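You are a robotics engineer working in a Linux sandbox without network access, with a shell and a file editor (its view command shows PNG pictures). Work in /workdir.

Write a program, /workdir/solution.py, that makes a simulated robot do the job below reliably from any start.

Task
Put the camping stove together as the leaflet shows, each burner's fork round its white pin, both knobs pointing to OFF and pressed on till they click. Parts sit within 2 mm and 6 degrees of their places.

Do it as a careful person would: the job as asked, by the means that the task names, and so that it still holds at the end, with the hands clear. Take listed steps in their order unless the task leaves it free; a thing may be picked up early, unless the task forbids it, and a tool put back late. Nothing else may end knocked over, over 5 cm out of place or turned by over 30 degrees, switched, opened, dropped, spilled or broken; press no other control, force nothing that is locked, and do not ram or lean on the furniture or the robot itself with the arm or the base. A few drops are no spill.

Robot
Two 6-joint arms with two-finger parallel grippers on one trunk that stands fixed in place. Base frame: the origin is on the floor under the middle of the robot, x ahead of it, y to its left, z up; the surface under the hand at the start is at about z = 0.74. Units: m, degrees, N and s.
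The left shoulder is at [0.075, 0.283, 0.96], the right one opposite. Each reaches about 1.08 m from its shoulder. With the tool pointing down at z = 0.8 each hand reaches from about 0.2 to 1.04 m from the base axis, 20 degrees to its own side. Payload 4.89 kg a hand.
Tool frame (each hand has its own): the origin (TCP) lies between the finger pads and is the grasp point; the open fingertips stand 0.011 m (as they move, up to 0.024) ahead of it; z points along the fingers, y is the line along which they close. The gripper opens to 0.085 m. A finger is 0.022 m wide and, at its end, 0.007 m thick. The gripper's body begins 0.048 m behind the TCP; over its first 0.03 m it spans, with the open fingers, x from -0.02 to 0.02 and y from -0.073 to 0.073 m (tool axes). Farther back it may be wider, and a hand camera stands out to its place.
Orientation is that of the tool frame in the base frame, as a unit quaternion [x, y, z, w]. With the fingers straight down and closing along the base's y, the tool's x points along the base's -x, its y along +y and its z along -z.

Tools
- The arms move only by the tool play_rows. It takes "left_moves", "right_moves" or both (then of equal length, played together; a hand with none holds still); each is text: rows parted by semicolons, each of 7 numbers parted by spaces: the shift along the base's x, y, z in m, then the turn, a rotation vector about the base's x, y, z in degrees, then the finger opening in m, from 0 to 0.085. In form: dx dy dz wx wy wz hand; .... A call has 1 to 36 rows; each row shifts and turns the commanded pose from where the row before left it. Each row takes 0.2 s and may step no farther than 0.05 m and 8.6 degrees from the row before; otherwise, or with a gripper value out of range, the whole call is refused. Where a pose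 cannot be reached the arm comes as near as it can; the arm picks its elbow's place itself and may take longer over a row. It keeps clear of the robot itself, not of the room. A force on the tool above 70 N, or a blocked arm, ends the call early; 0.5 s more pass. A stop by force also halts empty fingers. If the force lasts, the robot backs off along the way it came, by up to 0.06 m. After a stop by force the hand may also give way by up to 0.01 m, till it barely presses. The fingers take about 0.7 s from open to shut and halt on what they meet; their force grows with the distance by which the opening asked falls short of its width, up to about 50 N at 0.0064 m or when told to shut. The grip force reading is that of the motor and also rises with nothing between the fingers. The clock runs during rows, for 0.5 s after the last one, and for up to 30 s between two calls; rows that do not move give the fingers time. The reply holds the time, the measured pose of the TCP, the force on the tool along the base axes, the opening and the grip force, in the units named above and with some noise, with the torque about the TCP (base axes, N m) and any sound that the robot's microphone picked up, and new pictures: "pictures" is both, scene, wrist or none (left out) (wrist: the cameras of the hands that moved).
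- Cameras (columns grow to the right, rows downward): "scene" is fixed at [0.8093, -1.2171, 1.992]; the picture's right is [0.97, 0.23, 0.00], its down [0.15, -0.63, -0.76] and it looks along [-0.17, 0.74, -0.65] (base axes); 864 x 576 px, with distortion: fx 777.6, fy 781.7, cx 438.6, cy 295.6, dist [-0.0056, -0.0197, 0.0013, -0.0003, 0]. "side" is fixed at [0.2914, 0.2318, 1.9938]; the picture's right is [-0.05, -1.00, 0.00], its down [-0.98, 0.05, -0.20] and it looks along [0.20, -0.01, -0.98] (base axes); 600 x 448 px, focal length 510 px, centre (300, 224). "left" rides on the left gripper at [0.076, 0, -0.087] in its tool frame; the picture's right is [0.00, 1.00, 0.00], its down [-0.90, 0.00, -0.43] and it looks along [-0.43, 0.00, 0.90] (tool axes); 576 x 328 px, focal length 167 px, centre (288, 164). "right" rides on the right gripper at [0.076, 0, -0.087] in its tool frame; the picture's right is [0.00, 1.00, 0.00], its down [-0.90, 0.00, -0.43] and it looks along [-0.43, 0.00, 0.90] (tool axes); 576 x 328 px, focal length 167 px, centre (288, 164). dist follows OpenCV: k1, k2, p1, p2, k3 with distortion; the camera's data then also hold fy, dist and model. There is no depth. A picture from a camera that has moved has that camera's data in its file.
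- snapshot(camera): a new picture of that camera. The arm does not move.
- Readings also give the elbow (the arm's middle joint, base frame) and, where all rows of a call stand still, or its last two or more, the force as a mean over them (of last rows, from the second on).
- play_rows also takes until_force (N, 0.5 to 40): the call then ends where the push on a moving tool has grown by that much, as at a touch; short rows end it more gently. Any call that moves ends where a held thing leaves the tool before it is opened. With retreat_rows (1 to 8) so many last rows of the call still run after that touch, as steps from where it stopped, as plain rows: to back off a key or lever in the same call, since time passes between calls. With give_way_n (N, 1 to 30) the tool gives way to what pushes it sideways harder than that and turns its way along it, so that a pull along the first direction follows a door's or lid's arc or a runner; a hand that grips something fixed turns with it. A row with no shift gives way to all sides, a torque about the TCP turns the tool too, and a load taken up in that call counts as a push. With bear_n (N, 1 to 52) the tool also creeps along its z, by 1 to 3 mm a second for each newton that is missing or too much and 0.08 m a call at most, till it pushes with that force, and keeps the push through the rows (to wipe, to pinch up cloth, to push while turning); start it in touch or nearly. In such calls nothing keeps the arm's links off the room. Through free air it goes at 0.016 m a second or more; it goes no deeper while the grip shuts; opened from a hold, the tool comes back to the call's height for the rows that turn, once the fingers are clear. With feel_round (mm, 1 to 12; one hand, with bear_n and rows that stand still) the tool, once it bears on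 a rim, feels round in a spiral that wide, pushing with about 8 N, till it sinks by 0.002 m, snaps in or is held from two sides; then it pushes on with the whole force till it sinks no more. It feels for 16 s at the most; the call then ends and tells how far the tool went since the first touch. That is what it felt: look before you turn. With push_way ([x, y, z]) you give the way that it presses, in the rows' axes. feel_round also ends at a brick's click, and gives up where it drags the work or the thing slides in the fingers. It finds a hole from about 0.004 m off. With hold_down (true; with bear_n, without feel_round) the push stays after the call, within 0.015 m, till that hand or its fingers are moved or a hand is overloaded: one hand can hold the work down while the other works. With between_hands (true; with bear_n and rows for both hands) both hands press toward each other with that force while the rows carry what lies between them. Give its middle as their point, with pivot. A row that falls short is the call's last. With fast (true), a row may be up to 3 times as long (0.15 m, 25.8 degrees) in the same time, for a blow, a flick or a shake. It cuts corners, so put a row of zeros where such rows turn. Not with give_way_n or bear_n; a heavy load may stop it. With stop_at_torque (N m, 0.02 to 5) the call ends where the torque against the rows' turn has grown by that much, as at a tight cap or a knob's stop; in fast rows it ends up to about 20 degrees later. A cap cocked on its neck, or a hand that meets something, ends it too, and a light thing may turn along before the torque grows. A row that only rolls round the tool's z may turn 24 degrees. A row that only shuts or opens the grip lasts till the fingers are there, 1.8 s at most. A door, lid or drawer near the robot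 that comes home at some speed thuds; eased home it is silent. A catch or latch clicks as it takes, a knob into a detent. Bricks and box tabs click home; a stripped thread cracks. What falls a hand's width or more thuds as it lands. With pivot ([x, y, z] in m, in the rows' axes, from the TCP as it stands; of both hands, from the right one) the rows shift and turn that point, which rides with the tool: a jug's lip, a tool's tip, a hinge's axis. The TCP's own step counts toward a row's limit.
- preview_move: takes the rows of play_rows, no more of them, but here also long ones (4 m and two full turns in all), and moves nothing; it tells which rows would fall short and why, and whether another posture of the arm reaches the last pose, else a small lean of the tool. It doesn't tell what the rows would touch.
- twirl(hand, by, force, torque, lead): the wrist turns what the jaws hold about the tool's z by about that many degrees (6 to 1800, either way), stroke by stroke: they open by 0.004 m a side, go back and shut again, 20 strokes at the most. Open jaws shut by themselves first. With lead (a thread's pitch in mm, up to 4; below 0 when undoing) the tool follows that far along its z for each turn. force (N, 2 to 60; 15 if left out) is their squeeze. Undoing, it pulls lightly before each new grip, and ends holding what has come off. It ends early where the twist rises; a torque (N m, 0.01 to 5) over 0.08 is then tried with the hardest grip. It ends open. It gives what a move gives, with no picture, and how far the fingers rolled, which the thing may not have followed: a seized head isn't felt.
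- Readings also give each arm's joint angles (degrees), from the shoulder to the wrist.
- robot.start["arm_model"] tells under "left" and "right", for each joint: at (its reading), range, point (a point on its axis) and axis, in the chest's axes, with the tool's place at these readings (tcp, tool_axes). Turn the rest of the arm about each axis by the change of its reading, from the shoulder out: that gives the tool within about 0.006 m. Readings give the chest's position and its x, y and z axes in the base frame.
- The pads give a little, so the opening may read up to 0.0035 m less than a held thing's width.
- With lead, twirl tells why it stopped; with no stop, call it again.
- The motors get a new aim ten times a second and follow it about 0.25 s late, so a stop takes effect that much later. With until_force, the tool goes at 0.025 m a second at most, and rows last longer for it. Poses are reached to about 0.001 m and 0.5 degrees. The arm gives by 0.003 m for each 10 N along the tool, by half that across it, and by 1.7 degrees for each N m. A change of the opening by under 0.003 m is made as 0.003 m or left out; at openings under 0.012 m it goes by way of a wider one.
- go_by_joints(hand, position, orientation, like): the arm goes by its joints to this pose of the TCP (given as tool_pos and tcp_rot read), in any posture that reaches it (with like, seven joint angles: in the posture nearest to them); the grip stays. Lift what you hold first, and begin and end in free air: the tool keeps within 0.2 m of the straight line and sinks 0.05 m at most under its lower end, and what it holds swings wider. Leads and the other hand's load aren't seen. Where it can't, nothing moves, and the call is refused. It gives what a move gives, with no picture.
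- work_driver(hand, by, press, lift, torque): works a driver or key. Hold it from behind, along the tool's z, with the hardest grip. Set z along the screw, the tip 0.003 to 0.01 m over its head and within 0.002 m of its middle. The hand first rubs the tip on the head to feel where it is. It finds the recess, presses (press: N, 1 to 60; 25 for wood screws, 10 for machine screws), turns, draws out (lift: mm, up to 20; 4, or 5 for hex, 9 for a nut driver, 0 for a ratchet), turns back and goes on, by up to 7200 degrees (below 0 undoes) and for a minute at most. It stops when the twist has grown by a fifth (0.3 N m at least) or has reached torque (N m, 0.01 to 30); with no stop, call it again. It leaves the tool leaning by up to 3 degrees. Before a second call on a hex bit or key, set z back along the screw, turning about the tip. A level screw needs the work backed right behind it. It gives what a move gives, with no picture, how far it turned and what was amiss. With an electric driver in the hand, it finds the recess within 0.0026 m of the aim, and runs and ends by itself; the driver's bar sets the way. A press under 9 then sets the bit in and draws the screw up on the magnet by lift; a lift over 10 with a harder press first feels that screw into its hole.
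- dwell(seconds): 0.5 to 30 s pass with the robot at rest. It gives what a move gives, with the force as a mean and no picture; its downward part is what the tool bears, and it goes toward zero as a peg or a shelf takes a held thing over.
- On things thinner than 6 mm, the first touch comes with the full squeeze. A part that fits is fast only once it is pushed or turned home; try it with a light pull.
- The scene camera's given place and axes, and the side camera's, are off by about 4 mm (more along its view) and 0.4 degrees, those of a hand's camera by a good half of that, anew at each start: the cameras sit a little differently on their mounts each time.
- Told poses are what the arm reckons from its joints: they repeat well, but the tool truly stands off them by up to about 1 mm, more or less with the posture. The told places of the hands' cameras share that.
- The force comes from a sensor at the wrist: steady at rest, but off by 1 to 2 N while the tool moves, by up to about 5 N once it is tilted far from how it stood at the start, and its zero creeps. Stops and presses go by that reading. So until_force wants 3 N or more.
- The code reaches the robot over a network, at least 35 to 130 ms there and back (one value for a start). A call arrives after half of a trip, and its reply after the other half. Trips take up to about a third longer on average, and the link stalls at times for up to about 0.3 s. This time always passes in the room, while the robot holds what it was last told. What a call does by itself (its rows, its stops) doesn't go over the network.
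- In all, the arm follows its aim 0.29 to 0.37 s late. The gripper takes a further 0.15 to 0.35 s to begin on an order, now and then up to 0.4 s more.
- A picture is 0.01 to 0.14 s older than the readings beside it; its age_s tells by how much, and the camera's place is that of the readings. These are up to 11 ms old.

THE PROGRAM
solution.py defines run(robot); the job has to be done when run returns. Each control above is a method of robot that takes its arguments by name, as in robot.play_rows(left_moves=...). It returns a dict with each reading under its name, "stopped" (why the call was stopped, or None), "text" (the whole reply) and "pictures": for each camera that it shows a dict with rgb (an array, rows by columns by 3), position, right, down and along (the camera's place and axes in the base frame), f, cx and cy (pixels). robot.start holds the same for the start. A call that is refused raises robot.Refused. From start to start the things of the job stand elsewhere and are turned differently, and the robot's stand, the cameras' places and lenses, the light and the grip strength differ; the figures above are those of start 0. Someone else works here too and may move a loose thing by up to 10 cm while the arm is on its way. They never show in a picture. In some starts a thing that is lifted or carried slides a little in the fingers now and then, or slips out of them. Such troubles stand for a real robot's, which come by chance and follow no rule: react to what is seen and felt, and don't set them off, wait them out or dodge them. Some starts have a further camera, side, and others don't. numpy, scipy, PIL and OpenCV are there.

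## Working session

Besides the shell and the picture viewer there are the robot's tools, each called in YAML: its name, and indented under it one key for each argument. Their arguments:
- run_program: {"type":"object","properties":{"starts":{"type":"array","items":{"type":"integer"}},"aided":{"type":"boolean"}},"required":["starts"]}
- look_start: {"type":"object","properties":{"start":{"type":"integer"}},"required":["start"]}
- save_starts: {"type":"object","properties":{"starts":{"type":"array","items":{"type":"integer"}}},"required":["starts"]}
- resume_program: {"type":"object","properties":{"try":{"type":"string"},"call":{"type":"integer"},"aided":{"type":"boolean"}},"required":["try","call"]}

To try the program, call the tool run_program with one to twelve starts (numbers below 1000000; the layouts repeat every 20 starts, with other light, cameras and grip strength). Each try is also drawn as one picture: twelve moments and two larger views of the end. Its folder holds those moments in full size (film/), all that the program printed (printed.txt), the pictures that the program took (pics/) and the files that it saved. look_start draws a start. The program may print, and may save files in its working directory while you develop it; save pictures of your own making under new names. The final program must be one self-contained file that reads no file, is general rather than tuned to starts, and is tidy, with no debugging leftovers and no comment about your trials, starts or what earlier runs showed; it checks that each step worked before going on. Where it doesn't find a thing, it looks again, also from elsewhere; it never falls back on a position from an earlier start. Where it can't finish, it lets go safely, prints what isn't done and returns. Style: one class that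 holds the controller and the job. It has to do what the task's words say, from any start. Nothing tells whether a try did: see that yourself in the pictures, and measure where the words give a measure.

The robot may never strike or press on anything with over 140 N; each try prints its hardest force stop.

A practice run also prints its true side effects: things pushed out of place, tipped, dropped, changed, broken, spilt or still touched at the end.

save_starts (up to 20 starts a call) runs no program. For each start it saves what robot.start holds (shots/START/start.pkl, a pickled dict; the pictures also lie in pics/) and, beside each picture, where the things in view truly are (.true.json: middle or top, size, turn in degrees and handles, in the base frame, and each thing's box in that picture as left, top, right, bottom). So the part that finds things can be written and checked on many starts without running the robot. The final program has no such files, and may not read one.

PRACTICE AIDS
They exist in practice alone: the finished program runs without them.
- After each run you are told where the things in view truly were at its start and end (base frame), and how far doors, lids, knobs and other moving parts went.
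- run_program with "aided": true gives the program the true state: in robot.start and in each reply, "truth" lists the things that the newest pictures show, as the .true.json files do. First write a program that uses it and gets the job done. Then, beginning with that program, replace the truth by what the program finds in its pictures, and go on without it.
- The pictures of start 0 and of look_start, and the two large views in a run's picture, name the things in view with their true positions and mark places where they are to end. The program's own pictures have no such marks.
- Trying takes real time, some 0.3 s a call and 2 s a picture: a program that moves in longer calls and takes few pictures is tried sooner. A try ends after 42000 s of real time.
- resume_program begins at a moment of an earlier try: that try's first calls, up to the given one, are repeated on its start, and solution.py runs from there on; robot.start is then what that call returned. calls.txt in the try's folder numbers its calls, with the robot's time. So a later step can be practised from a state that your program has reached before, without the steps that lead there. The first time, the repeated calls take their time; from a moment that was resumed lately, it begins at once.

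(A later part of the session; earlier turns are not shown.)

```bash
cd /workdir; wc -l src/*; cat src/d_job.py
```

```text
  327 src/a_shapes.py
  418 src/b_vision.py
  233 src/c_plan.py
  588 src/d_job.py
 1566 total


# ---------------------------------------------------------------- the job

WIDE = 0.085
TOO_COSTLY = 28
# How far over its seat a part is lined up, in mm.
HOVER = {"drip ring": 40, "burner base": 18, "flame ring": 13, "burner top": 12,
         "pan support": 12, "gas knob": 20}
# Spots in the stove's frame: where the cameras look, where a fallen part may lean on a burner,
# and where a part may be set aside.
LOOKOUTS = [(x, side * y, -PLATE_HEIGHT) for side in (1, -1)
            for x, y in ((-0.21, 0.1), (-0.17, 0.38), (0.06, 0.42))]
PLATE_LOOKOUTS = [(-0.03, 0.1, 0), (-0.03, -0.1, 0)]
NOOKS = [(x, y, 0) for x in (-0.021, 0.021) for y in (-0.121, -0.079, 0.079, 0.121)]
SPARE_SPOTS = [(x, y, -PLATE_HEIGHT) for x in (-0.21, -0.17, -0.11, -0.04, 0.03)
               for y in np.arange(-0.42, 0.43, 0.04)]


class StoveAssembly:
    """Moves the two arms, keeps track of what lies where, and fits the parts in order."""

    def __init__(self, robot):
        self.robot = robot
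        self.reading = robot.start
        self.base = {hand: np.array(robot.start["arm_model"][hand]["point"][0])
                     + robot.start["chest position"] for hand in HANDS}
        self.opening = dict.fromkeys(HANDS, WIDE)
        self.mount = {}
        self.fix = dict.fromkeys(HANDS, np.eye(4))
        self.offset = dict.fromkeys(HANDS, np.zeros(3))
        self.stove = None
        self.table = TABLE_Z
        self.loose = []
        self.seated = {}
        self.doubts = collections.Counter()
        self.setbacks = 0
        self.random = np.random.default_rng(0)
        self.heard = ""

    # ------------------------------------------------------------ moving

    def tool(self, hand):
        pose = shift(*self.reading[hand + "_tool_pos"] + self.offset[hand])
        pose[:3, :3] = Rotation.from_quat(self.reading[hand + "_tcp_rot"]).as_matrix()
        return pose

    def gap(self, hand):
        return max(self.reading[hand + "_opening"], 0)

    def move(self, hand, *goals, opening=None, stride=0.04, wait=0, pictures="none", **guards):
        """Plays the way through the goals; tells whether it ran to its end."""
        if opening is not None:
            self.opening[hand] = opening
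        poses = path(self.base[hand], [self.tool(hand), *goals], stride)
        rows = rows_of(poses + poses[-1:] * wait, self.opening[hand])
        for first in range(0, len(rows), 36):
            try:
                self.reading = self.robot.play_rows(
                    **{hand + "_moves": ";".join(rows[first:first + 36])}, **guards,
                    pictures=pictures if first + 36 >= len(rows) else "none")
            except self.robot.Refused:
                self.reading = {**self.reading, "pictures": None}
                return False
            self.heard += str(self.reading.get("heard") or "")
            if self.reading["stopped"]:
                return False
        return True

    def align(self, hand, goal):
        """Moves to the goal, and again while the joints' friction leaves the tool off it."""
        for _ in range(3):
            if not self.move(hand, goal, until_force=10) or apart(self.tool(hand), goal) < 0.5 * MM:
                break

    def lower(self, hand, z, forces=(5, 10), slack=2 * MM):
        """Goes straight down till it meets something; tells whether that was at the height z."""
        for force in forces:
            self.move(hand, raised(self.tool(hand), z - 4 * MM), stride=0.004, until_force=force)
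            if self.tool(hand)[2, 3] < z + slack:
                return True
        return False

    def look(self, hand, *goals, **options):
        """Moves through the goals and takes a picture with that hand's camera."""
        self.move(hand, *goals, wait=1, pictures="wrist", **options)
        picture = (self.reading.get("pictures") or {}).get(hand)
        if picture is None or self.reading["stopped"]:
            picture = self.robot.snapshot(camera=hand)["pictures"][hand]
        return self.view(hand, picture)

    def view(self, hand, picture):
        tool = self.tool(hand)
        mount = self.mount.setdefault(hand, carry(inverse(tool), picture["position"]))
        return make_view(picture, tool, self.gap(hand), mount, self.fix[hand])

    def headroom(self, hand, tools, points):
        """How far, at the least, the arm stays above all known things in these poses."""
        points = arm_points(self.base[hand], tools, points)
        heights = relief(self.stove, self.bodies())[-1][map_cells(points)]
        return (points[..., 2] - np.maximum(heights, self.table)).min()

    def route(self, hand, goal, start=None, load=None):
        """Waypoints to the goal: over all known things, and in front of the leaflet."""
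        start = self.tool(hand) if start is None else start
        corners = [start, goal]
        for pose in (start, goal) if apart(start, goal) > 0.06 else ():
            behind = (inverse(self.stove) @ pose)[0, 3] - 0.03
            if behind > 0.03:
                corners.insert(-1, shift(*-behind * self.stove[:3, 0]) @ pose)
        level = np.array(path(self.base[hand], [raised(pose, 0) for pose in corners], 0.01))
        if load is None:
            z = max(0.034 - self.headroom(hand, level, hand_points(WIDE)),
                    np.clip(goal[2, 3], self.table + 0.11, self.table + 0.2))
        else:
            sag = 0.13 * np.linalg.norm(load[:, :2], axis=1).max()
            z = 0.014 + sag - self.headroom(hand, level, np.vstack([hand_points(0.06), load]))
        return [raised(pose, max(z, pose[2, 3])) for pose in corners] + [goal]

    def reachable(self, hand, goals):
        poses = path(self.base[hand], [self.tool(hand), *goals], 0.25, 50, pause=0)
        rows = ";".join(rows_of(poses, self.opening[hand]))
        try:
            return "fall short" not in self.robot.preview_move(**{hand + "_moves": rows})["text"]
        except self.robot.Refused:
            return False

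    def park(self, hand):
        x, y, _ = self.base[hand]
        goal = shift(x + 0.33, y + 0.22 * np.sign(y), self.table + 0.36) @ POINT_DOWN
        if np.linalg.norm(self.tool(hand)[:3, 3] - goal[:3, 3]) > 0.03:
            self.move(hand, *self.route(hand, goal))

    def make_room(self, hand):
        self.park(HANDS[1 - HANDS.index(hand)])

    def look_at(self, spot, hands=HANDS, distance=0.2, turned=0):
        """A picture of a spot, by the hand and from the side that suit best."""
        tools = np.array([shift(*spot) @ turn("z", yaw + turned) @ turn("y", lean) @ POINT_DOWN
                          @ shift(-0.045, 0, -distance)
                          for yaw in (0, -30, 30) for lean in (10, 0, 20, -10, -25)])
        crowded = crowding(relief(self.stove, self.bodies()), self.stove,
                           carry(tools, hand_points(WIDE)))
        costs = np.array([crowded + strain(self.base[hand], tools) for hand in hands])
        best, pick = np.unravel_index((costs + 0.02 * np.arange(len(tools))).argmin(), costs.shape)
        hand = hands[best]
        self.make_room(hand)
        goal = within_reach(self.base[hand], tools[pick])
        while trespass(self.stove, carry(goal, hand_points(WIDE))) > 0.02:
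            goal[:3, 3] -= 0.01 * self.stove[:3, 0]
        goal[2, 3] += max(0.025 - self.headroom(hand, goal, hand_points(WIDE)), 0)
        return self.look(hand, *self.route(hand, goal), opening=WIDE)

    def look_round(self, spot):
        """Yields pictures of a spot from above and from three sides."""
        for step in ((0, 0), (0, 0.1), (0, -0.1), (-0.09, 0)):
            yield self.look_at(spot + self.stove[:3, :2] @ step, distance=0.09)

    # ------------------------------------------------------------ finding the stove

    def spot_stove(self, view):
        """The best fit of the stove anywhere in the picture."""
        plate = self.table + PLATE_HEIGHT
        plane = from_above(view, plate + 3 * MM, view.camera[:3, 3] + (0.15, 0, 0), 0.55, 3 * MM)
        guesses = sweep(plane, STOVE, plate, range(-180, 180, 3), count=2)
        guesses += [pose @ shift(-0.042) @ turn("z", 180) for pose in guesses]
        return max((self.close_in(view, pose) for pose in guesses), key=lambda seen: seen.match)

    def close_in(self, view, pose):
        """The fit of the stove from a pose that may be a centimetre off."""
        steps = np.arange(-10, 11, 2.5) * MM
        pose = search(view, STOVE, pose, {0: steps, 1: steps, 2: steps[1::3],
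                                          5: np.arange(-1.5, 2, 1.5) * DEG})[0]
        return fit([view], STOVE, pose, spread(5, 5, 5, 1, 1, 2))

    def find_stove(self):
        pictures = self.robot.start["pictures"]
        views = itertools.chain(
            (self.view(hand, pictures[hand]) for hand in HANDS if hand in pictures),
            (self.look(hand, raised(self.tool(hand), z), shift(x, y, z) @ POINT_DOWN, opening=WIDE)
             for x in (0.5, 0.7, 0.4) for z in (self.table + 0.32,)
             for hand, y in (("left", 0.2), ("right", -0.25), ("left", 0.5), ("right", 0.0))))
        for view in views:
            seen = self.spot_stove(view)
            if seen.match > 0.28 and seen.share > 0.4:
                self.stove = upright(seen.pose)
                return
        raise RuntimeError("the stove was not found")

    def calibrate(self, hand):
        """Learns where the hand's camera truly sits, from views of the bare stove."""
        self.make_room(hand)
        known = self.stove
        spot = self.stove @ shift(-0.04, 0.03 * np.sign(self.base[hand][1]), 0.1)
        sightings = []
        for yaw, lean in ((0, 0), (0, 25), (75, 10), (0, -25), (-75, 10), (30, -15), (-30, 20)):
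            pose = shift(*spot[:3, 3]) @ turn("z", yaw) @ turn("y", lean) @ POINT_DOWN
            view = self.look(hand, *self.route(hand, within_reach(self.base[hand], pose)),
                             opening=WIDE)
            seen = self.close_in(view, self.stove) if sightings else self.spot_stove(view)
            if seen.match > 0.35:
                sightings.append((view, seen))
                self.fix[hand], stove = hand_eye(sightings, upright(seen.pose))
                self.stove = upright(stove)
            if len(sightings) == 5:
                break
        if len(sightings) < 3:
            raise RuntimeError(f"the {hand} camera does not make out the stove")
        if hand != HANDS[0]:
            self.offset[hand] = known[:3, 3] - self.stove[:3, 3]
            self.stove = known
        self.table = self.stove[2, 3] - PLATE_HEIGHT

    def follow_stove(self, view, covers=()):
        """Measures the stove anew; it may have been shifted."""
        covers = [*self.on_stove(), *covers]
        seen = fit([view], STOVE, self.stove, spread(3, 3, 0.7, 0.05, 0.05, 1), covers=covers)
        if seen.match < 0.25:
            seen = max(seen, self.spot_stove(view), key=lambda seen: seen.match)
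        if seen.match > 0.25:
            self.stove = upright(seen.pose)

    # ------------------------------------------------------------ finding the parts

    def fitted(self, without=None):
        """Shape and pose, in the stove's frame, of all that stands on the stove."""
        return ([(MOUNTS[size], shift(0, y * MM, 0)) for size, y in BURNER_Y.items()]
                + [body for name, body in self.seated.items() if name != without])

    def on_stove(self):
        return [(shape, self.stove @ pose) for shape, pose in self.fitted()]

    def bodies(self, without=None):
        """Shape and pose of all that stands on the stove or lies on the table."""
        return self.on_stove() + [(seen.shape, seen.pose) for seen in self.loose
                                  if seen is not without]

    def forget(self, seen):
        self.loose = [other for other in self.loose if other is not seen]

    def stands(self, seen):
        return tilt_of(seen.pose) < 0.6 and abs(seen.pose[2, 3] - self.table) < 4 * MM

    def wanted(self, shape):
        return sum(other is shape and name not in self.seated for name, other, _ in STEPS)

    def scan(self, view, centre, span):
        """Renews what is known of the parts that stand on the table within span of a centre."""
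        view = masked(view, [carry(self.stove, STOVE_BODY)])
        sightings = [measure_upright(view, shape, pose, self.table) for shape, pose in hints(
            view, filter(self.wanted, SHAPES), self.table, centre, span)]
        sightings = [seen for seen in sightings if free_table(self.stove, seen.pose[:3, 3])]
        for seen in self.loose:
            in_view = (abs(seen.pose[:2, 3] - centre[:2]).max() < span - seen.shape.radius
                       and in_sight(view, carry(seen.pose, seen.shape.points), []).mean() > 0.8)
            sightings.append(
                measure_upright(view, seen.shape, seen.pose, self.table) if in_view else seen)
        self.loose = distinct(filter(convincing, sightings))

    def survey(self, hand):
        """Looks over the table on one hand's side of the stove."""
        for lookout in LOOKOUTS:
            if lookout[1] * self.base[hand][1] > 0:
                spot = carry(self.stove, lookout)
                self.scan(self.look_at(spot, (hand,)), spot, 0.26)

    def make_out(self, views, shape, spot):
        """The likeliest way in which a part lies near a spot, on the stove or on the table."""
        spot = np.r_[spot[:2], ground(self.stove, spot)]
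        if spot[2] < self.stove[2, 3]:
            views = [masked(view, [carry(self.stove, STOVE_BODY)]) for view in views]
        bodies = self.bodies()
        heights = relief(self.stove, bodies)[1]
        sightings = rummage(views, shape, spot, bodies)
        for seen in sightings:
            seen.score *= credence(seen, self.stove, bodies, heights)
        return max(sightings, key=lambda seen: seen.score)

    def leads(self, shape, centre, turned):
        """What may be a missing part in a new picture of the place round a centre, best first."""
        view = self.look_at(centre, distance=self.table + 0.21 - centre[2], turned=turned)
        known = [seen.pose for seen in self.loose] + [
            pose for other, pose in self.on_stove() if other is shape]
        spots = [spot for spot in carry(self.stove, NOOKS) if np.linalg.norm(spot - centre) < 0.15]
        for level, possible in ((self.table, free_table), (self.stove[2, 3], over_plate)):
            spots += [pose[:3, 3] for _, pose in hints(view, [shape], level, centre, 0.22)
                      if possible(self.stove, pose[:3, 3])
                      and all(apart(pose, other) > 0.012 for other in known)]
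        return distinct(self.make_out([view], shape, spot) for spot in spots)

    def examine(self, lead):
        """What pictures from several sides make of a lead."""
        middle = carry(lead.pose, (0, 0, lead.shape.height / 2))
        self.loose.append(lead)
        views = list(self.look_round(middle))
        self.forget(lead)
        seen = self.make_out(views, lead.shape, middle)
        if tilt_of(seen.pose) < 20 and seen.pose[2, 3] < self.table + 5 * MM:
            level = measure_upright(views[0], seen.shape, seen.pose, self.table)
            if level.score > 0.8 * seen.score:
                return level
        return seen

    def hunt(self, shape, near):
        """Finds a part that has gone astray: first near a spot, then farther and farther off."""
        lookouts = sorted(carry(self.stove, LOOKOUTS + PLATE_LOOKOUTS),
                          key=lambda spot: np.linalg.norm(spot[:2] - near[:2]))
        for (least, turned), centre in itertools.product(
                ((0.42, 0), (0.22, 45)), (np.r_[near[:2], ground(self.stove, near)], *lookouts)):
            for lead in self.leads(shape, centre, turned)[:3]:
                seen = self.examine(lead) if lead.score > least else lead
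                if seen.score > least and convincing(seen):
                    return seen
        raise RuntimeError(f"a {shape.kind} cannot be found")

    # ------------------------------------------------------------ handling

    def plan(self, seen, seats, ways):
        """Hand, grasp and tool poses that take a part most safely to one of the seats."""
        maps = relief(self.stove, self.bodies(without=seen))

        def costs(hand, grasp, poses):
            base, tools = self.base[hand], poses @ grasp.tool
            cost = strain(base, tools) + self.random.uniform(0, self.setbacks, len(tools))
            fair = cost < TOO_COSTLY
            if fair.any():
                cost[fair] += crowding(maps, self.stove,
                                       arm_points(base, tools[fair], hand_points(grasp.opening)))
            return cost

        lying, plans = alike(seen.shape, seen.pose), []
        for grasp, hand in itertools.product(ways, HANDS):
            take = costs(hand, grasp, lying)
            plans += [SimpleNamespace(cost=grasp.cost + take[i], hand=hand, grasp=grasp,
                                      take=lying[i] @ grasp.tool)
                      for i in take.argsort()[:3] if take[i] < TOO_COSTLY]
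        plans = sorted(plans, key=lambda plan: plan.cost)[:200]
        for plan in plans:
            put = costs(plan.hand, plan.grasp, self.stove @ seats @ plan.grasp.rest)
            plan.seat = seats[put.argmin()] @ plan.grasp.rest
            plan.cost += put.min() if put.min() < TOO_COSTLY else np.inf
        for plan in sorted(plans, key=lambda plan: plan.cost)[:25]:
            if plan.cost == np.inf:
                break
            self.make_room(plan.hand)
            put = self.stove @ plan.seat @ plan.grasp.tool
            if self.reachable(plan.hand, self.route(plan.hand, plan.take)
                              + self.route(plan.hand, put, start=plan.take)):
                return plan
        return None

    def holds(self, plan):
        return abs(self.gap(plan.hand) - plan.grasp.width) < min(3.5 * MM, 0.6 * plan.grasp.width)

    def approach(self, shape, seat):
        """Brings a hand over a part for the seat, planning anew until it lies as planned."""
        for _ in range(5):
            surest = sorted((seen for seen in self.loose if seen.shape is shape),
                            key=lambda seen: -seen.score)[:self.wanted(shape)]
            if not surest:
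                break
            seen = min(surest, key=lambda seen: apart(seen.pose, self.stove @ seat))
            plan = self.plan(seen, alike(shape, seat), grasps(shape))
            spot = seen.pose[:3, 3]
            view = self.look_at(spot, (plan.hand,) if plan else HANDS, 0.1 + shape.height)
            self.scan(view, spot, 0.2)
            for now in self.loose:
                if now.shape is shape and agree(shape, now.pose, seen.pose, 8 * MM, 12):
                    if plan:
                        plan.take = planar(shape, seen.pose, now.pose) @ plan.take
                    return now, plan
        return None, None

    def grip(self, seen, plan):
        """Shuts the fingers on the part; returns its pose in the tool frame, or None."""
        hand, grasp, shape = plan.hand, plan.grasp, seen.shape
        way = way_out(plan.take)
        hover = shift(*(0.035 if self.stands(seen) else 0.06) * way) @ plan.take
        view = self.look(hand, *self.route(hand, hover), opening=grasp.opening)
        if self.stands(seen):
            now = measure_upright(view, shape, seen.pose, self.table)
            if now.score < 0.3 or not agree(shape, now.pose, seen.pose, 8 * MM, 12):
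                return None
            plan.take = planar(shape, seen.pose, now.pose) @ plan.take
        self.align(hand, shift(*0.028 * way) @ plan.take)
        self.move(hand, plan.take, stride=0.006, until_force=8)
        if np.linalg.norm(self.tool(hand)[:3, 3] - plan.take[:3, 3]) < 2.5 * MM:
            self.move(hand, opening=0, wait=2)
            if self.holds(plan):
                self.forget(seen)
                held = inverse(self.tool(hand)) @ plan.take @ inverse(grasp.tool)
                held[1, 3] = inverse(grasp.tool)[1, 3]
                return held
        self.let_go(plan)
        return None

    def lift(self, plan, height):
        """Lifts the held part a little; tells whether it came along freely."""
        free = self.move(plan.hand, shift(0, 0, height) @ self.tool(plan.hand), until_force=15)
        return free and self.holds(plan)

    def let_go(self, plan):
        """Opens the fingers, draws them out and takes a picture."""
        self.move(plan.hand, opening=plan.grasp.opening, wait=2)
        tool = self.tool(plan.hand)
        return self.look(plan.hand, shift(*0.04 * way_out(tool)) @ tool)

    def put_down(self, shape, plan, held, goal):
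        """Carries the held part to a tool pose at the table and lowers it there."""
        way = self.route(plan.hand, goal, load=carry(held, shape.hull))
        self.move(plan.hand, *way[:-1])
        if self.holds(plan):
            self.lower(plan.hand, goal[2, 3], slack=6 * MM)

    def place(self, shape, plan, held):
        """Carries the part to its seat and sets it in; tells whether it went all the way down.

        A knob that has slid between the pads is not pressed on; it has to be taken anew.
        """
        hand, hover = plan.hand, HOVER[shape.kind] * MM
        goal = self.stove @ plan.seat @ inverse(held)
        aims = [(0, 0), (0, 0), (1.5, 0), (-1.5, 0), (0, 1.5), (0, -1.5)]
        for _ in range(12):
            above = shift(0, 0, hover + 8 * MM) @ goal
            if apart(self.tool(hand), goal) > 8 * MM:
                view = self.look(hand, *self.route(hand, above, load=carry(held, shape.hull))[:-1])
            else:
                view = self.look(hand, above, until_force=8)
            if not (aims and self.holds(plan)):
                break
            now, slid = in_hand(view, shape, held)
            if shape is KNOB and np.linalg.norm(now[:3, 3] - held[:3, 3]) > 3 * MM:
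                break
            held = now if slid else held
            self.follow_stove(view, [(shape, view.tool @ now)])
            goal = self.stove @ plan.seat @ inverse(now)
            if apart(view.tool, goal) < 2.5 * MM and view.tool[2, 3] < goal[2, 3] + hover + 0.015:
                self.align(hand, shift(*np.multiply(aims.pop(0), MM), hover - 3 * MM) @ goal)
                if self.set_in(shape, hand, goal[2, 3]) and self.holds(plan):
                    return True
        return False

    def set_in(self, shape, hand, z):
        """Lowers the held part into its seat; a knob is pressed on till it clicks.

        A drip ring is held by one side only, so it may hang askew and touch down early.
        """
        if shape is not KNOB:
            return self.lower(hand, z, slack=(3 if shape.kind == "drip ring" else 2) * MM)
        self.heard = ""
        if not self.lower(hand, z, (5, 12, 20), 5 * MM):
            return False
        for force in (30, 52, 52):
            if not self.clicked():
                self.move(hand, wait=8, bear_n=force, push_way=[0, 0, -1])
        push = max(self.reading[hand + "_contact_force"][2], 0)
        self.move(hand, shift(0, 0, 0.42 * MM * push) @ self.tool(hand), stride=0.005)
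        return self.clicked()

    def clicked(self):
        return "snap" in self.heard or "click" in self.heard

    # ------------------------------------------------------------ putting right

    def free_spots(self, seen):
        """Spots on the table that have room for a part, the near and roomy ones first."""
        maps = relief(self.stove, self.bodies(without=seen))
        spots = np.array([shift(*spot) for spot in SPARE_SPOTS])
        rings = [carry(self.stove @ spots, circle(r, 5)[:, :3] * MM) for r in range(8, 120, 8)]
        free = [crowding(maps, self.stove, ring) < 2 for ring in rings]
        room = 8 * MM * np.cumprod(free, 0).sum(0)
        far = [apart(self.stove @ spot, seen.pose) for spot in spots]
        return [spots[i] for i in np.argsort(far - 4 * room) if room[i] > seen.shape.radius + 0.008]

    def set_aside(self, seen):
        """Stands a part on a free spot of the table; returns where it was last."""
        shape = seen.shape
        spots = self.free_spots(seen)[:27:3]
        ways = waist_grasps(shape) + ([] if shape is KNOB else grasps(shape))
        plan = spots and self.plan(seen, np.array(
            [spot @ turn("z", yaw) for spot in spots for yaw in range(0, 360, 30)]), ways)
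        if not plan:
            raise RuntimeError(f"a {shape.kind} lies where it cannot be taken")
        held = self.grip(seen, plan)
        self.forget(seen)
        if held is not None:
            if self.lift(plan, 0.07):
                self.put_down(shape, plan, held, self.stove @ plan.seat @ inverse(held))
            self.let_go(plan)
        return self.tool(plan.hand)[:3, 3]

    def recover(self, shape, near):
        """Finds a part that has gone astray and sees to it that it stands on the table."""
        for _ in range(7):
            seen = self.hunt(shape, near)
            self.loose.append(seen)
            if self.stands(seen):
                return
            near = self.set_aside(seen)
            self.setbacks += 1
        raise RuntimeError(f"a {shape.kind} has fallen and cannot be stood up")

    def sits(self, name, view=None):
        """Whether a fitted part is seen in its seat; while in doubt, more pictures are taken."""
        shape, seat = self.seated[name]
        middle = carry(self.stove @ seat, (0, 0, shape.height / 2))
        views = []
        for view in itertools.chain([view] if view else [], self.look_round(middle)):
            self.follow_stove(view)
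            views.append(anchored(view, self.stove))
            seen = measure(views, shape, seat, spread(1, 1, 1, 2, 2, 3), self.fitted(without=name))
            if (seen.score > 0.3 and agree(shape, seen.pose, seat, 1.8 * MM, 5)
                    and tilt_of(seen.pose) < 4 and abs(seen.pose[2, 3] - seat[2, 3]) < 2 * MM):
                return True
        return False

    def check(self, name, view=None):
        """Takes a part off again, twice at the most, if it does not sit; its support goes first."""
        if self.doubts[name] > 2 or self.sits(name, view):
            return
        self.doubts[name] += 1
        if self.doubts[name] <= 2:
            for other in (name.replace("burner top", "pan support"), name):
                if other in self.seated:
                    shape, seat = self.seated.pop(other)
                    self.recover(shape, (self.stove @ seat)[:3, 3])

    def review(self):
        """Checks the fitted parts that show; each of the first six steps' is hidden by the next."""
        for index, (name, _, _) in enumerate(STEPS):
            if name in self.seated and not (index < 6 and STEPS[index + 2][0] in self.seated):
                self.check(name)

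    # ------------------------------------------------------------ the steps

    def install(self, name, shape, seat):
        """One attempt at a step; if it fails, the part is left standing on the table."""
        seen, plan = self.approach(shape, seat)
        if plan is None:
            self.recover(shape, self.set_aside(seen) if seen else self.stove[:3, 3])
            return
        held = self.grip(seen, plan)
        if held is None:
            return
        placed = False
        try:
            placed = self.lift(plan, 0.015) and self.place(shape, plan, held)
        finally:
            if not placed and self.holds(plan):
                self.put_down(shape, plan, held, plan.take)
            view = self.let_go(plan)
        if placed:
            self.seated[name] = shape, plan.seat
            self.check(name, view)
        else:
            self.recover(shape, view.tool[:3, 3])
            self.review()

    def assemble(self):
        """Works on the first step that is not done, until all are done and seen to hold."""
        attempts = collections.Counter()
        while len(self.seated) < len(STEPS):
            name, shape, seat = next(step for step in STEPS if step[0] not in self.seated)
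            self.setbacks = attempts[name]
            attempts[name] += 1
            if attempts[name] > 9:
                raise RuntimeError(f"the {name} could not be fitted")
            self.install(name, shape, seat)
            if len(self.seated) == len(STEPS):
                self.review()

    def run(self):
        try:
            self.find_stove()
            for hand in HANDS:
                self.calibrate(hand)
                self.survey(hand)
            self.assemble()
        except (RuntimeError, ValueError, self.robot.Refused) as trouble:
            print("Stopped:", trouble)
        for hand in HANDS if self.stove is not None else ():
            self.park(hand)
        missing = [name for name, _, _ in STEPS if name not in self.seated or self.doubts[name] > 2]
        print("Not done: " + ", ".join(missing) if missing else "The stove is assembled.")


def run(robot):
    StoveAssembly(robot).run()
```

```bash
cd /workdir; cat src/a_shapes.py
```

```text
"""Assembles the camping stove: drip rings, burner bases, flame rings, tops, pan supports, knobs.

Everything is measured with the two hand cameras, by fitting edge models of the stove and
of its parts to the pictures. Poses are 4 x 4 matrices in metres; shapes are drawn in mm.
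"""
import collections
import functools
import itertools
from types import SimpleNamespace

import cv2
import numpy as np
from scipy.optimize import least_squares
from scipy.spatial.transform import Rotation

MM = 0.001
DEG = np.pi / 180
HANDS = ("left", "right")
TABLE_Z = 0.74
PLATE_HEIGHT = 70 * MM


# ---------------------------------------------------------------- poses

def shift(x=0.0, y=0.0, z=0.0):
    pose = np.eye(4)
    pose[:3, 3] = x, y, z
    return pose


def turn(axis, degrees):
    pose = np.eye(4)
    pose[:3, :3] = Rotation.from_euler(axis, degrees, degrees=True).as_matrix()
    return pose


def nudge(step):
    """The pose, or the stack of poses, for a shift and a rotation vector."""
    step = np.asarray(step, float)
    pose = np.zeros(step.shape[:-1] + (4, 4))
    pose[..., :3, :3] = Rotation.from_rotvec(step[..., 3:]).as_matrix()
    pose[..., :3, 3] = step[..., :3]
    pose[..., 3, 3] = 1
    return pose


def step_of(pose):
    return np.r_[pose[:3, 3], Rotation.from_matrix(pose[:3, :3]).as_rotvec()]


def spread(x, y, z, about_x, about_y, about_z):
    """Standard deviations of a pose, given in mm and degrees."""
    return np.array([x * MM, y * MM, z * MM, about_x * DEG, about_y * DEG, about_z * DEG])


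def inverse(pose):
    return np.linalg.inv(pose)


def carry(pose, points):
    return np.asarray(points) @ np.swapaxes(pose[..., :3, :3], -1, -2) + (
        pose[:3, 3] if pose.ndim == 2 else pose[..., None, :3, 3])


def yaw_of(pose):
    return np.arctan2(pose[..., 1, 0] - pose[..., 0, 1], pose[..., 0, 0] + pose[..., 1, 1]) / DEG


def tilt_of(pose):
    return np.arccos(np.clip(pose[..., 2, 2], -1, 1)) / DEG


def wrap(degrees, period=360):
    return (degrees + period / 2) % period - period / 2


def apart(a, b):
    return np.linalg.norm(a[:2, 3] - b[:2, 3])


def upright(pose):
    return shift(*pose[:3, 3]) @ turn("z", yaw_of(pose))


def raised(pose, z):
    return shift(0, 0, z - pose[2, 3]) @ pose


def turn_between(shape, old, new):
    """The least turn about the vertical that makes a part lie as it does in the new pose."""
    return wrap(yaw_of(new) - yaw_of(old), shape.period) if shape.period else 0.0


def agree(shape, one, other, distance, degrees):
    return apart(one, other) < distance and abs(turn_between(shape, one, other)) < degrees


def planar(shape, old, new):
    """The shift and turn about the vertical that bring a part from one pose to another."""
    return shift(*new[:3, 3]) @ turn("z", turn_between(shape, old, new)) @ shift(*-old[:3, 3])


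# ---------------------------------------------------------------- shapes
# An edge sample is a row: point (3), tangent (3), style.

EDGE, STROKE = 0, 1
STEM_INSET = 9.6


def circle(radius, z, x=0.0, y=0.0, style=EDGE, stretch=1.0):
    count = int(np.clip(2.4 * radius, 14, 90))
    angle = (np.arange(count) + 0.5) * 2 * np.pi / count
    cos, sin, one = np.cos(angle), np.sin(angle), np.ones(count)
    return np.c_[x + stretch * radius * cos, y + radius * sin, z * one,
                 -stretch * sin, cos, 0 * one, style * one]


def line(start, end, style=EDGE, spacing=2.0):
    start, way = np.array(start, float), np.subtract(end, start)
    count = max(2, int(np.linalg.norm(way) / spacing))
    share = (np.arange(count)[:, None] + 0.5) / count
    return np.c_[start + share * way, np.tile(way / np.linalg.norm(way), (count, 1)),
                 np.full(count, style)]


def turned(edges, degrees):
    matrix = turn("z", degrees)[:3, :3].T
    return np.c_[edges[:, :3] @ matrix, edges[:, 3:6] @ matrix, edges[:, 6]]


def make_shape(edges, profile=None, boxes=(), keys=(), colour="steel", **facts):
    """A solid of revolution plus boxes, with its round edges and the edges that show its turn."""
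    section = np.zeros((240, 320), np.uint8)
    if profile is not None:
        cv2.fillPoly(section, [np.round(np.array(profile) * 4).astype(np.int32)], 1)
    rows = np.vstack(list(edges) + list(keys))
    corners = [corner for box in boxes for corner in itertools.product(*box)]
    rims = [circle(r, z)[::3, :3] for r, z in profile or ()]
    return SimpleNamespace(
        points=rows[:, :3] * MM, tangents=rows[:, 3:6], stroke=rows[:, 6] == STROKE,
        hull=np.vstack([rows[:, :3], *corners, *rims]) * MM,
        key=np.arange(len(rows)) >= sum(map(len, edges)), section=section.astype(bool),
        boxes=np.array(boxes, float).reshape(-1, 3, 2) * MM, colour=colour, **facts)


def make_part(kind, radius, height, colour, skin, period, *drawing, waist, most_tilt=180):
    """A loose part.

    skin: points that show its colour; period: the turn that repeats it, 0 for any;
    waist: radius and height of the rim round its middle; most_tilt: how far it is looked for.
    """
    return make_shape(*drawing, kind=kind, radius=radius * MM, height=height * MM, colour=colour,
                      skin=skin[:, :3] * MM, period=period, waist=waist, most_tilt=most_tilt)


def drip_ring(r):
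    return make_part(
        "drip ring", r, 15, "steel", circle(r - 12.5, 1), 0,
        [circle(r - 17.2, 0.6), circle(r - 6.6, 1.6), circle(r - 0.5, 15)],
        [(r - 16.6, 0), (r - 7.2, 0), (r - 0.6, 14.5), (r - 1.2, 14.5), (r - 7.6, 0.6),
         (r - 16.6, 0.6)], waist=(r - 4, 7.5), most_tilt=60)


def burner_base(r):
    fork = [line((r + 0.5, y, z), (r + 12, y, z), spacing=1.2)
            for y in (-7.5, -3.5, 3.5, 7.5) for z in (12, 17)]
    fork += [line((r + 12, y - 2, z), (r + 12, y + 2, z), spacing=1.2)
             for y in (-5.5, 5.5) for z in (12, 17)]
    disc = [circle(r, z) for z in (12, 17)]
    return make_part(
        "burner base", r, 23, "steel", np.vstack([circle(r - 3, 17), circle(r - 12, 23)]), 360,
        [rim[(rim[:, 0] < 0) | (abs(rim[:, 1]) > 8)] for rim in disc]
        + [circle(r - 9, 22.2), circle(6.7, 23), circle(9.3, 0.3)],
        [(0, 0), (9.5, 0), (9.5, 12), (r, 12), (r, 17), (r - 8.9, 17), (r - 8.9, 21.5),
         (r - 10.4, 23), (7, 23), (7, 15), (0, 15)],
        [[(r - 2, r + 12), (y - 2, y + 2), (12, 17)] for y in (-5.5, 5.5)], fork, waist=(r, 14.5))


def flame_ring(r):
    return make_part(
        "flame ring", r, 13, "brass", circle(r - 3, 13), 0,
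        [circle(r, 13), circle(r, 0), circle(r - 6.9, 12.2), circle(r - 6.9, 0.8)],
        [(r - 6, 0), (r, 0), (r, 13), (r - 6, 13), (r - 6.9, 12), (r - 6.9, 1)],
        waist=(r, 6.5), most_tilt=90)


def burner_top(r):
    return make_part(
        "burner top", r, 14, "black", np.vstack([circle(r - 4, 14), circle(r / 3, 14)]), 0,
        [circle(r - 0.4, 12.8), circle(r - 0.2, 6), circle(r - STEM_INSET, 0)],
        [(0, 0), (r - 10, 0), (r - 10, 6.3), (r - 0.4, 6.3), (r - 0.4, 12.3), (r - 2.5, 13.6),
         (0, 13.6)], waist=(r, 9.5))


def pan_support():
    arm = [line((34, y, z), (72.5 if z > 50 else 66, y, z), spacing=3)
           for y in (-2.5, 2.5) for z in (43, 53)]
    arm += [line((x, y, 17), (x, y, 42), spacing=4) for x in (67, 73) for y in (-2.5, 2.5)]
    arm += [line((34, -2.5, z), (34, 2.5, z)) for z in (43, 53)]
    boxes = []
    for reach, z in (((34, 73), (43, 53)), ((67, 73), (0, 43))):
        for side in (reach, (-reach[1], -reach[0])):
            boxes += [[side, (-2.5, 2.5), z], [(-2.5, 2.5), side, z]]
    return make_part(
        "pan support", 73, 53, "black", circle(70, 15), 90,
        [circle(r, z) for r in (67.4, 72.3) for z in (10, 15)],
        [(67.5, 10), (72.25, 10), (72.25, 15), (67.5, 15)], boxes,
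        [turned(np.vstack(arm), angle) for angle in (0, 90, 180, 270)],
        waist=(72.25, 12.5), most_tilt=60)


def gas_knob():
    bar = [line((-10, y, 24), (10, y, 24), spacing=1.2) for y in (-4.8, 4.8)]
    bar += [line((x, -2.5, 24.8), (x, 2.5, 24.8), spacing=1.2) for x in (-12.65, 12.65)]
    bar += [line((3, y, 27.3), (10, y, 27.3), spacing=0.8) for y in (-1.25, 1.25)]
    return make_part(
        "gas knob", 16, 27, "red", circle(10.5, 14.3), 360,
        [circle(15.9, 0), circle(12.85, 14.3)],
        [(0, 0), (15.7, 0), (13.8, 4), (12.7, 14.2), (0, 14.2)],
        [[(-12.4, 12.4), (-4.5, 4.5), (14, 25)]], bar, waist=(14.5, 8))


def burner_mount(r):
    """Plinth, tube and white pin of one burner; its edges are part of the stove's."""
    return make_shape(
        [circle(17, 20), circle(10.15, 18.5), circle(r, 1.7)],
        [(0, 0), (r, 0), (r, 2), (r - 2, 4), (17, 4), (17, 20), (11.65, 20), (10.15, 18.5),
         (10.15, 4), (0, 4)],
        [[(2 - r, 7 - r), (-2.5, 2.5), (0, 33.5)]])


def lettering():
    """Strokes of OFF, MAX and MIN round a spindle."""
    words = [
        ((24.2, -0.35), [[(-1.3, -3), (-1.3, 3.55), (3.2, 3.55)], [(-0.6, 0.05), (3.1, 0.05)],
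                         [(5.2, -3), (5.2, 3.55), (9.6, 3.55)], [(5.9, 0.05), (9.6, 0.05)]]),
        ((-0.65, 29.6), [[(-8.9, -2.7), (-8.9, 1.5)], [(-3.9, -2.7), (-3.9, 1.5)],
                         [(-2, -2.7), (0.3, 3.1), (2.5, -2.7)],
                         [(4.2, 3.1), (8.6, -2.7)], [(8.5, 3.1), (4.2, -2.7)]]),
        ((-0.75, -30.45), [[(-8.95, -3.3), (-8.95, 1.5)], [(-2.85, -3.3), (-2.85, 1.5)],
                           [(-8.3, 3.5), (-5.9, -2.9), (-3.5, 3.5)], [(0.05, -3.3), (0.05, 3.7)],
                           [(2.85, -3.3), (2.85, 1.5)], [(7.8, -1.5), (7.8, 3.7)],
                           [(3.2, 3.4), (7.5, -3)]])]
    strokes = [circle(3.0, 0, 24.55, 6.75, STROKE, 1.1)]
    for (x, y), paths in words:
        for path in paths:
            ends = [(x + up, y - right, 0) for right, up in path]
            strokes += [line(a, b, STROKE, 1.5) for a, b in zip(ends, ends[1:])]
    return np.vstack(strokes)


# The stove's frame lies on its plate, midway between the burners: x to the back, y to the left.
BURNER_Y = {"large": 100, "small": -100}
SPINDLE_X, SPINDLE_Y = -102, 45
STOVE_BODY = np.array(list(itertools.product((-130, 92), (-200, 200), (-70, 0)))) * MM
MOUNTS = {"large": burner_mount(40), "small": burner_mount(34)}


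def stove_shape():
    corners = [(-125, -194.7, 0), (-125, 194.7, 0), (83, 194.7, 0), (83, -194.7, 0)]
    edges = [line(a, b, spacing=8) for a, b in zip(corners, corners[1:] + corners[:1])]
    for size, y in BURNER_Y.items():
        mount = MOUNTS[size]
        edges.append(np.c_[mount.points / MM + (0, y, 0), mount.tangents, mount.stroke])
        for dx, dy in itertools.product((-49.5, 49.5), repeat=2):
            edges += [circle(7.1, 7, dx, y + dy), circle(3.85, 5.5, dx, y + dy)]
        edges.append(lettering() + (SPINDLE_X, np.sign(y) * SPINDLE_Y, 0, 0, 0, 0, 0))
    return make_shape(edges, period=360)


STOVE = stove_shape()
SUPPORT, KNOB = pan_support(), gas_knob()
KNOB_SOLIDS = [np.vstack([circle(*lower), circle(*upper)])[:, :3] * MM
               for lower, upper in (((15.9, 0), (14, 4)), ((14, 4), (12.9, 14.3)))]
KNOB_SOLIDS.append(np.array(list(itertools.product((-12.4, 12.4), (-4.5, 4.5), (14, 26.5)))) * MM)
# The leaflet's steps: name, shape, and the seat in the stove's frame.
STEPS = [
    (f"{size} {shape.kind}", shape, shift(0, BURNER_Y[size] * MM, z * MM) @ turn("z", yaw))
    for shapes, z, yaw in (((drip_ring(58), drip_ring(52)), 0, 0),
                           ((burner_base(28), burner_base(22)), 8, 180),
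                           ((flame_ring(27), flame_ring(21)), 25, 0),
                           ((burner_top(29), burner_top(23)), 32, 0),
                           ((SUPPORT, SUPPORT), 0, 45))
    for size, shape in zip(BURNER_Y, shapes)
] + [(f"{side} gas knob", KNOB, shift(SPINDLE_X * MM, sign * SPINDLE_Y * MM, 1 * MM))
     for side, sign in (("left", 1), ("right", -1))]
SHAPES = [shape for _, shape, _ in STEPS[:8]] + [SUPPORT, KNOB]


def inside(shape, points):
    ring = np.minimum(np.hypot(points[..., 0], points[..., 1]) * 4 / MM + 0.5, 319).astype(int)
    level = np.clip(points[..., 2] * 4 / MM + 0.5, -1, 239)
    solid = shape.section[level.astype(int), ring] & (level >= 0)
    for box in shape.boxes:
        solid |= ((points > box[:, 0]) & (points < box[:, 1])).all(-1)
    return solid


# ---------------------------------------------------------------- the hand

POINT_DOWN = turn("y", 180)
WRIST_LENGTH = 0.242


def tip_length(opening):
    """How far the fingertips stand ahead of the TCP."""
    return np.sqrt(0.05715 ** 2 - (opening / 2 - 0.005) ** 2) - 0.0326


def hand_solids(opening):
    """Convex pieces of fingers, body and camera: eight corners each, in the tool frame."""
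    half, tip = opening / 2 / MM, tip_length(opening) / MM
    knuckle = 62 + 0.15 * half
    slabs = [((-20, 20, -42, 42, -70), (-18, 18, -25, 25, -50)),
             ((-56, 38, -38, 38, -190), (-56, 38, -38, 38, -78)),
             ((38, 98, -22, 22, -120), (66, 94, -22, 22, -80))]
    pieces = [[(x, y, z) for x0, x1, y0, y1, z in slab for x in (x0, x1) for y in (y0, y1)]
              for slab in slabs]
    finger = [((11, half, half + 7.5, tip), (11, half, half + 11, tip - 7)),
              ((11, half, half + 11, tip - 7), (12, half, half + 12, tip - 36)),
              ((14, half, half + 14, tip - 36), (19, half, half + 31, tip - 48)),
              ((19, half, half + 31, tip - 48), (19, 5, knuckle, -57 - 0.3 * half))]
    for side in (-1, 1):
        pieces += [[(x, side * y, z) for width, y0, y1, z in slab
                    for x in (-width, width) for y in (y0, y1)] for slab in finger]
    return np.array(pieces, float) * MM
```

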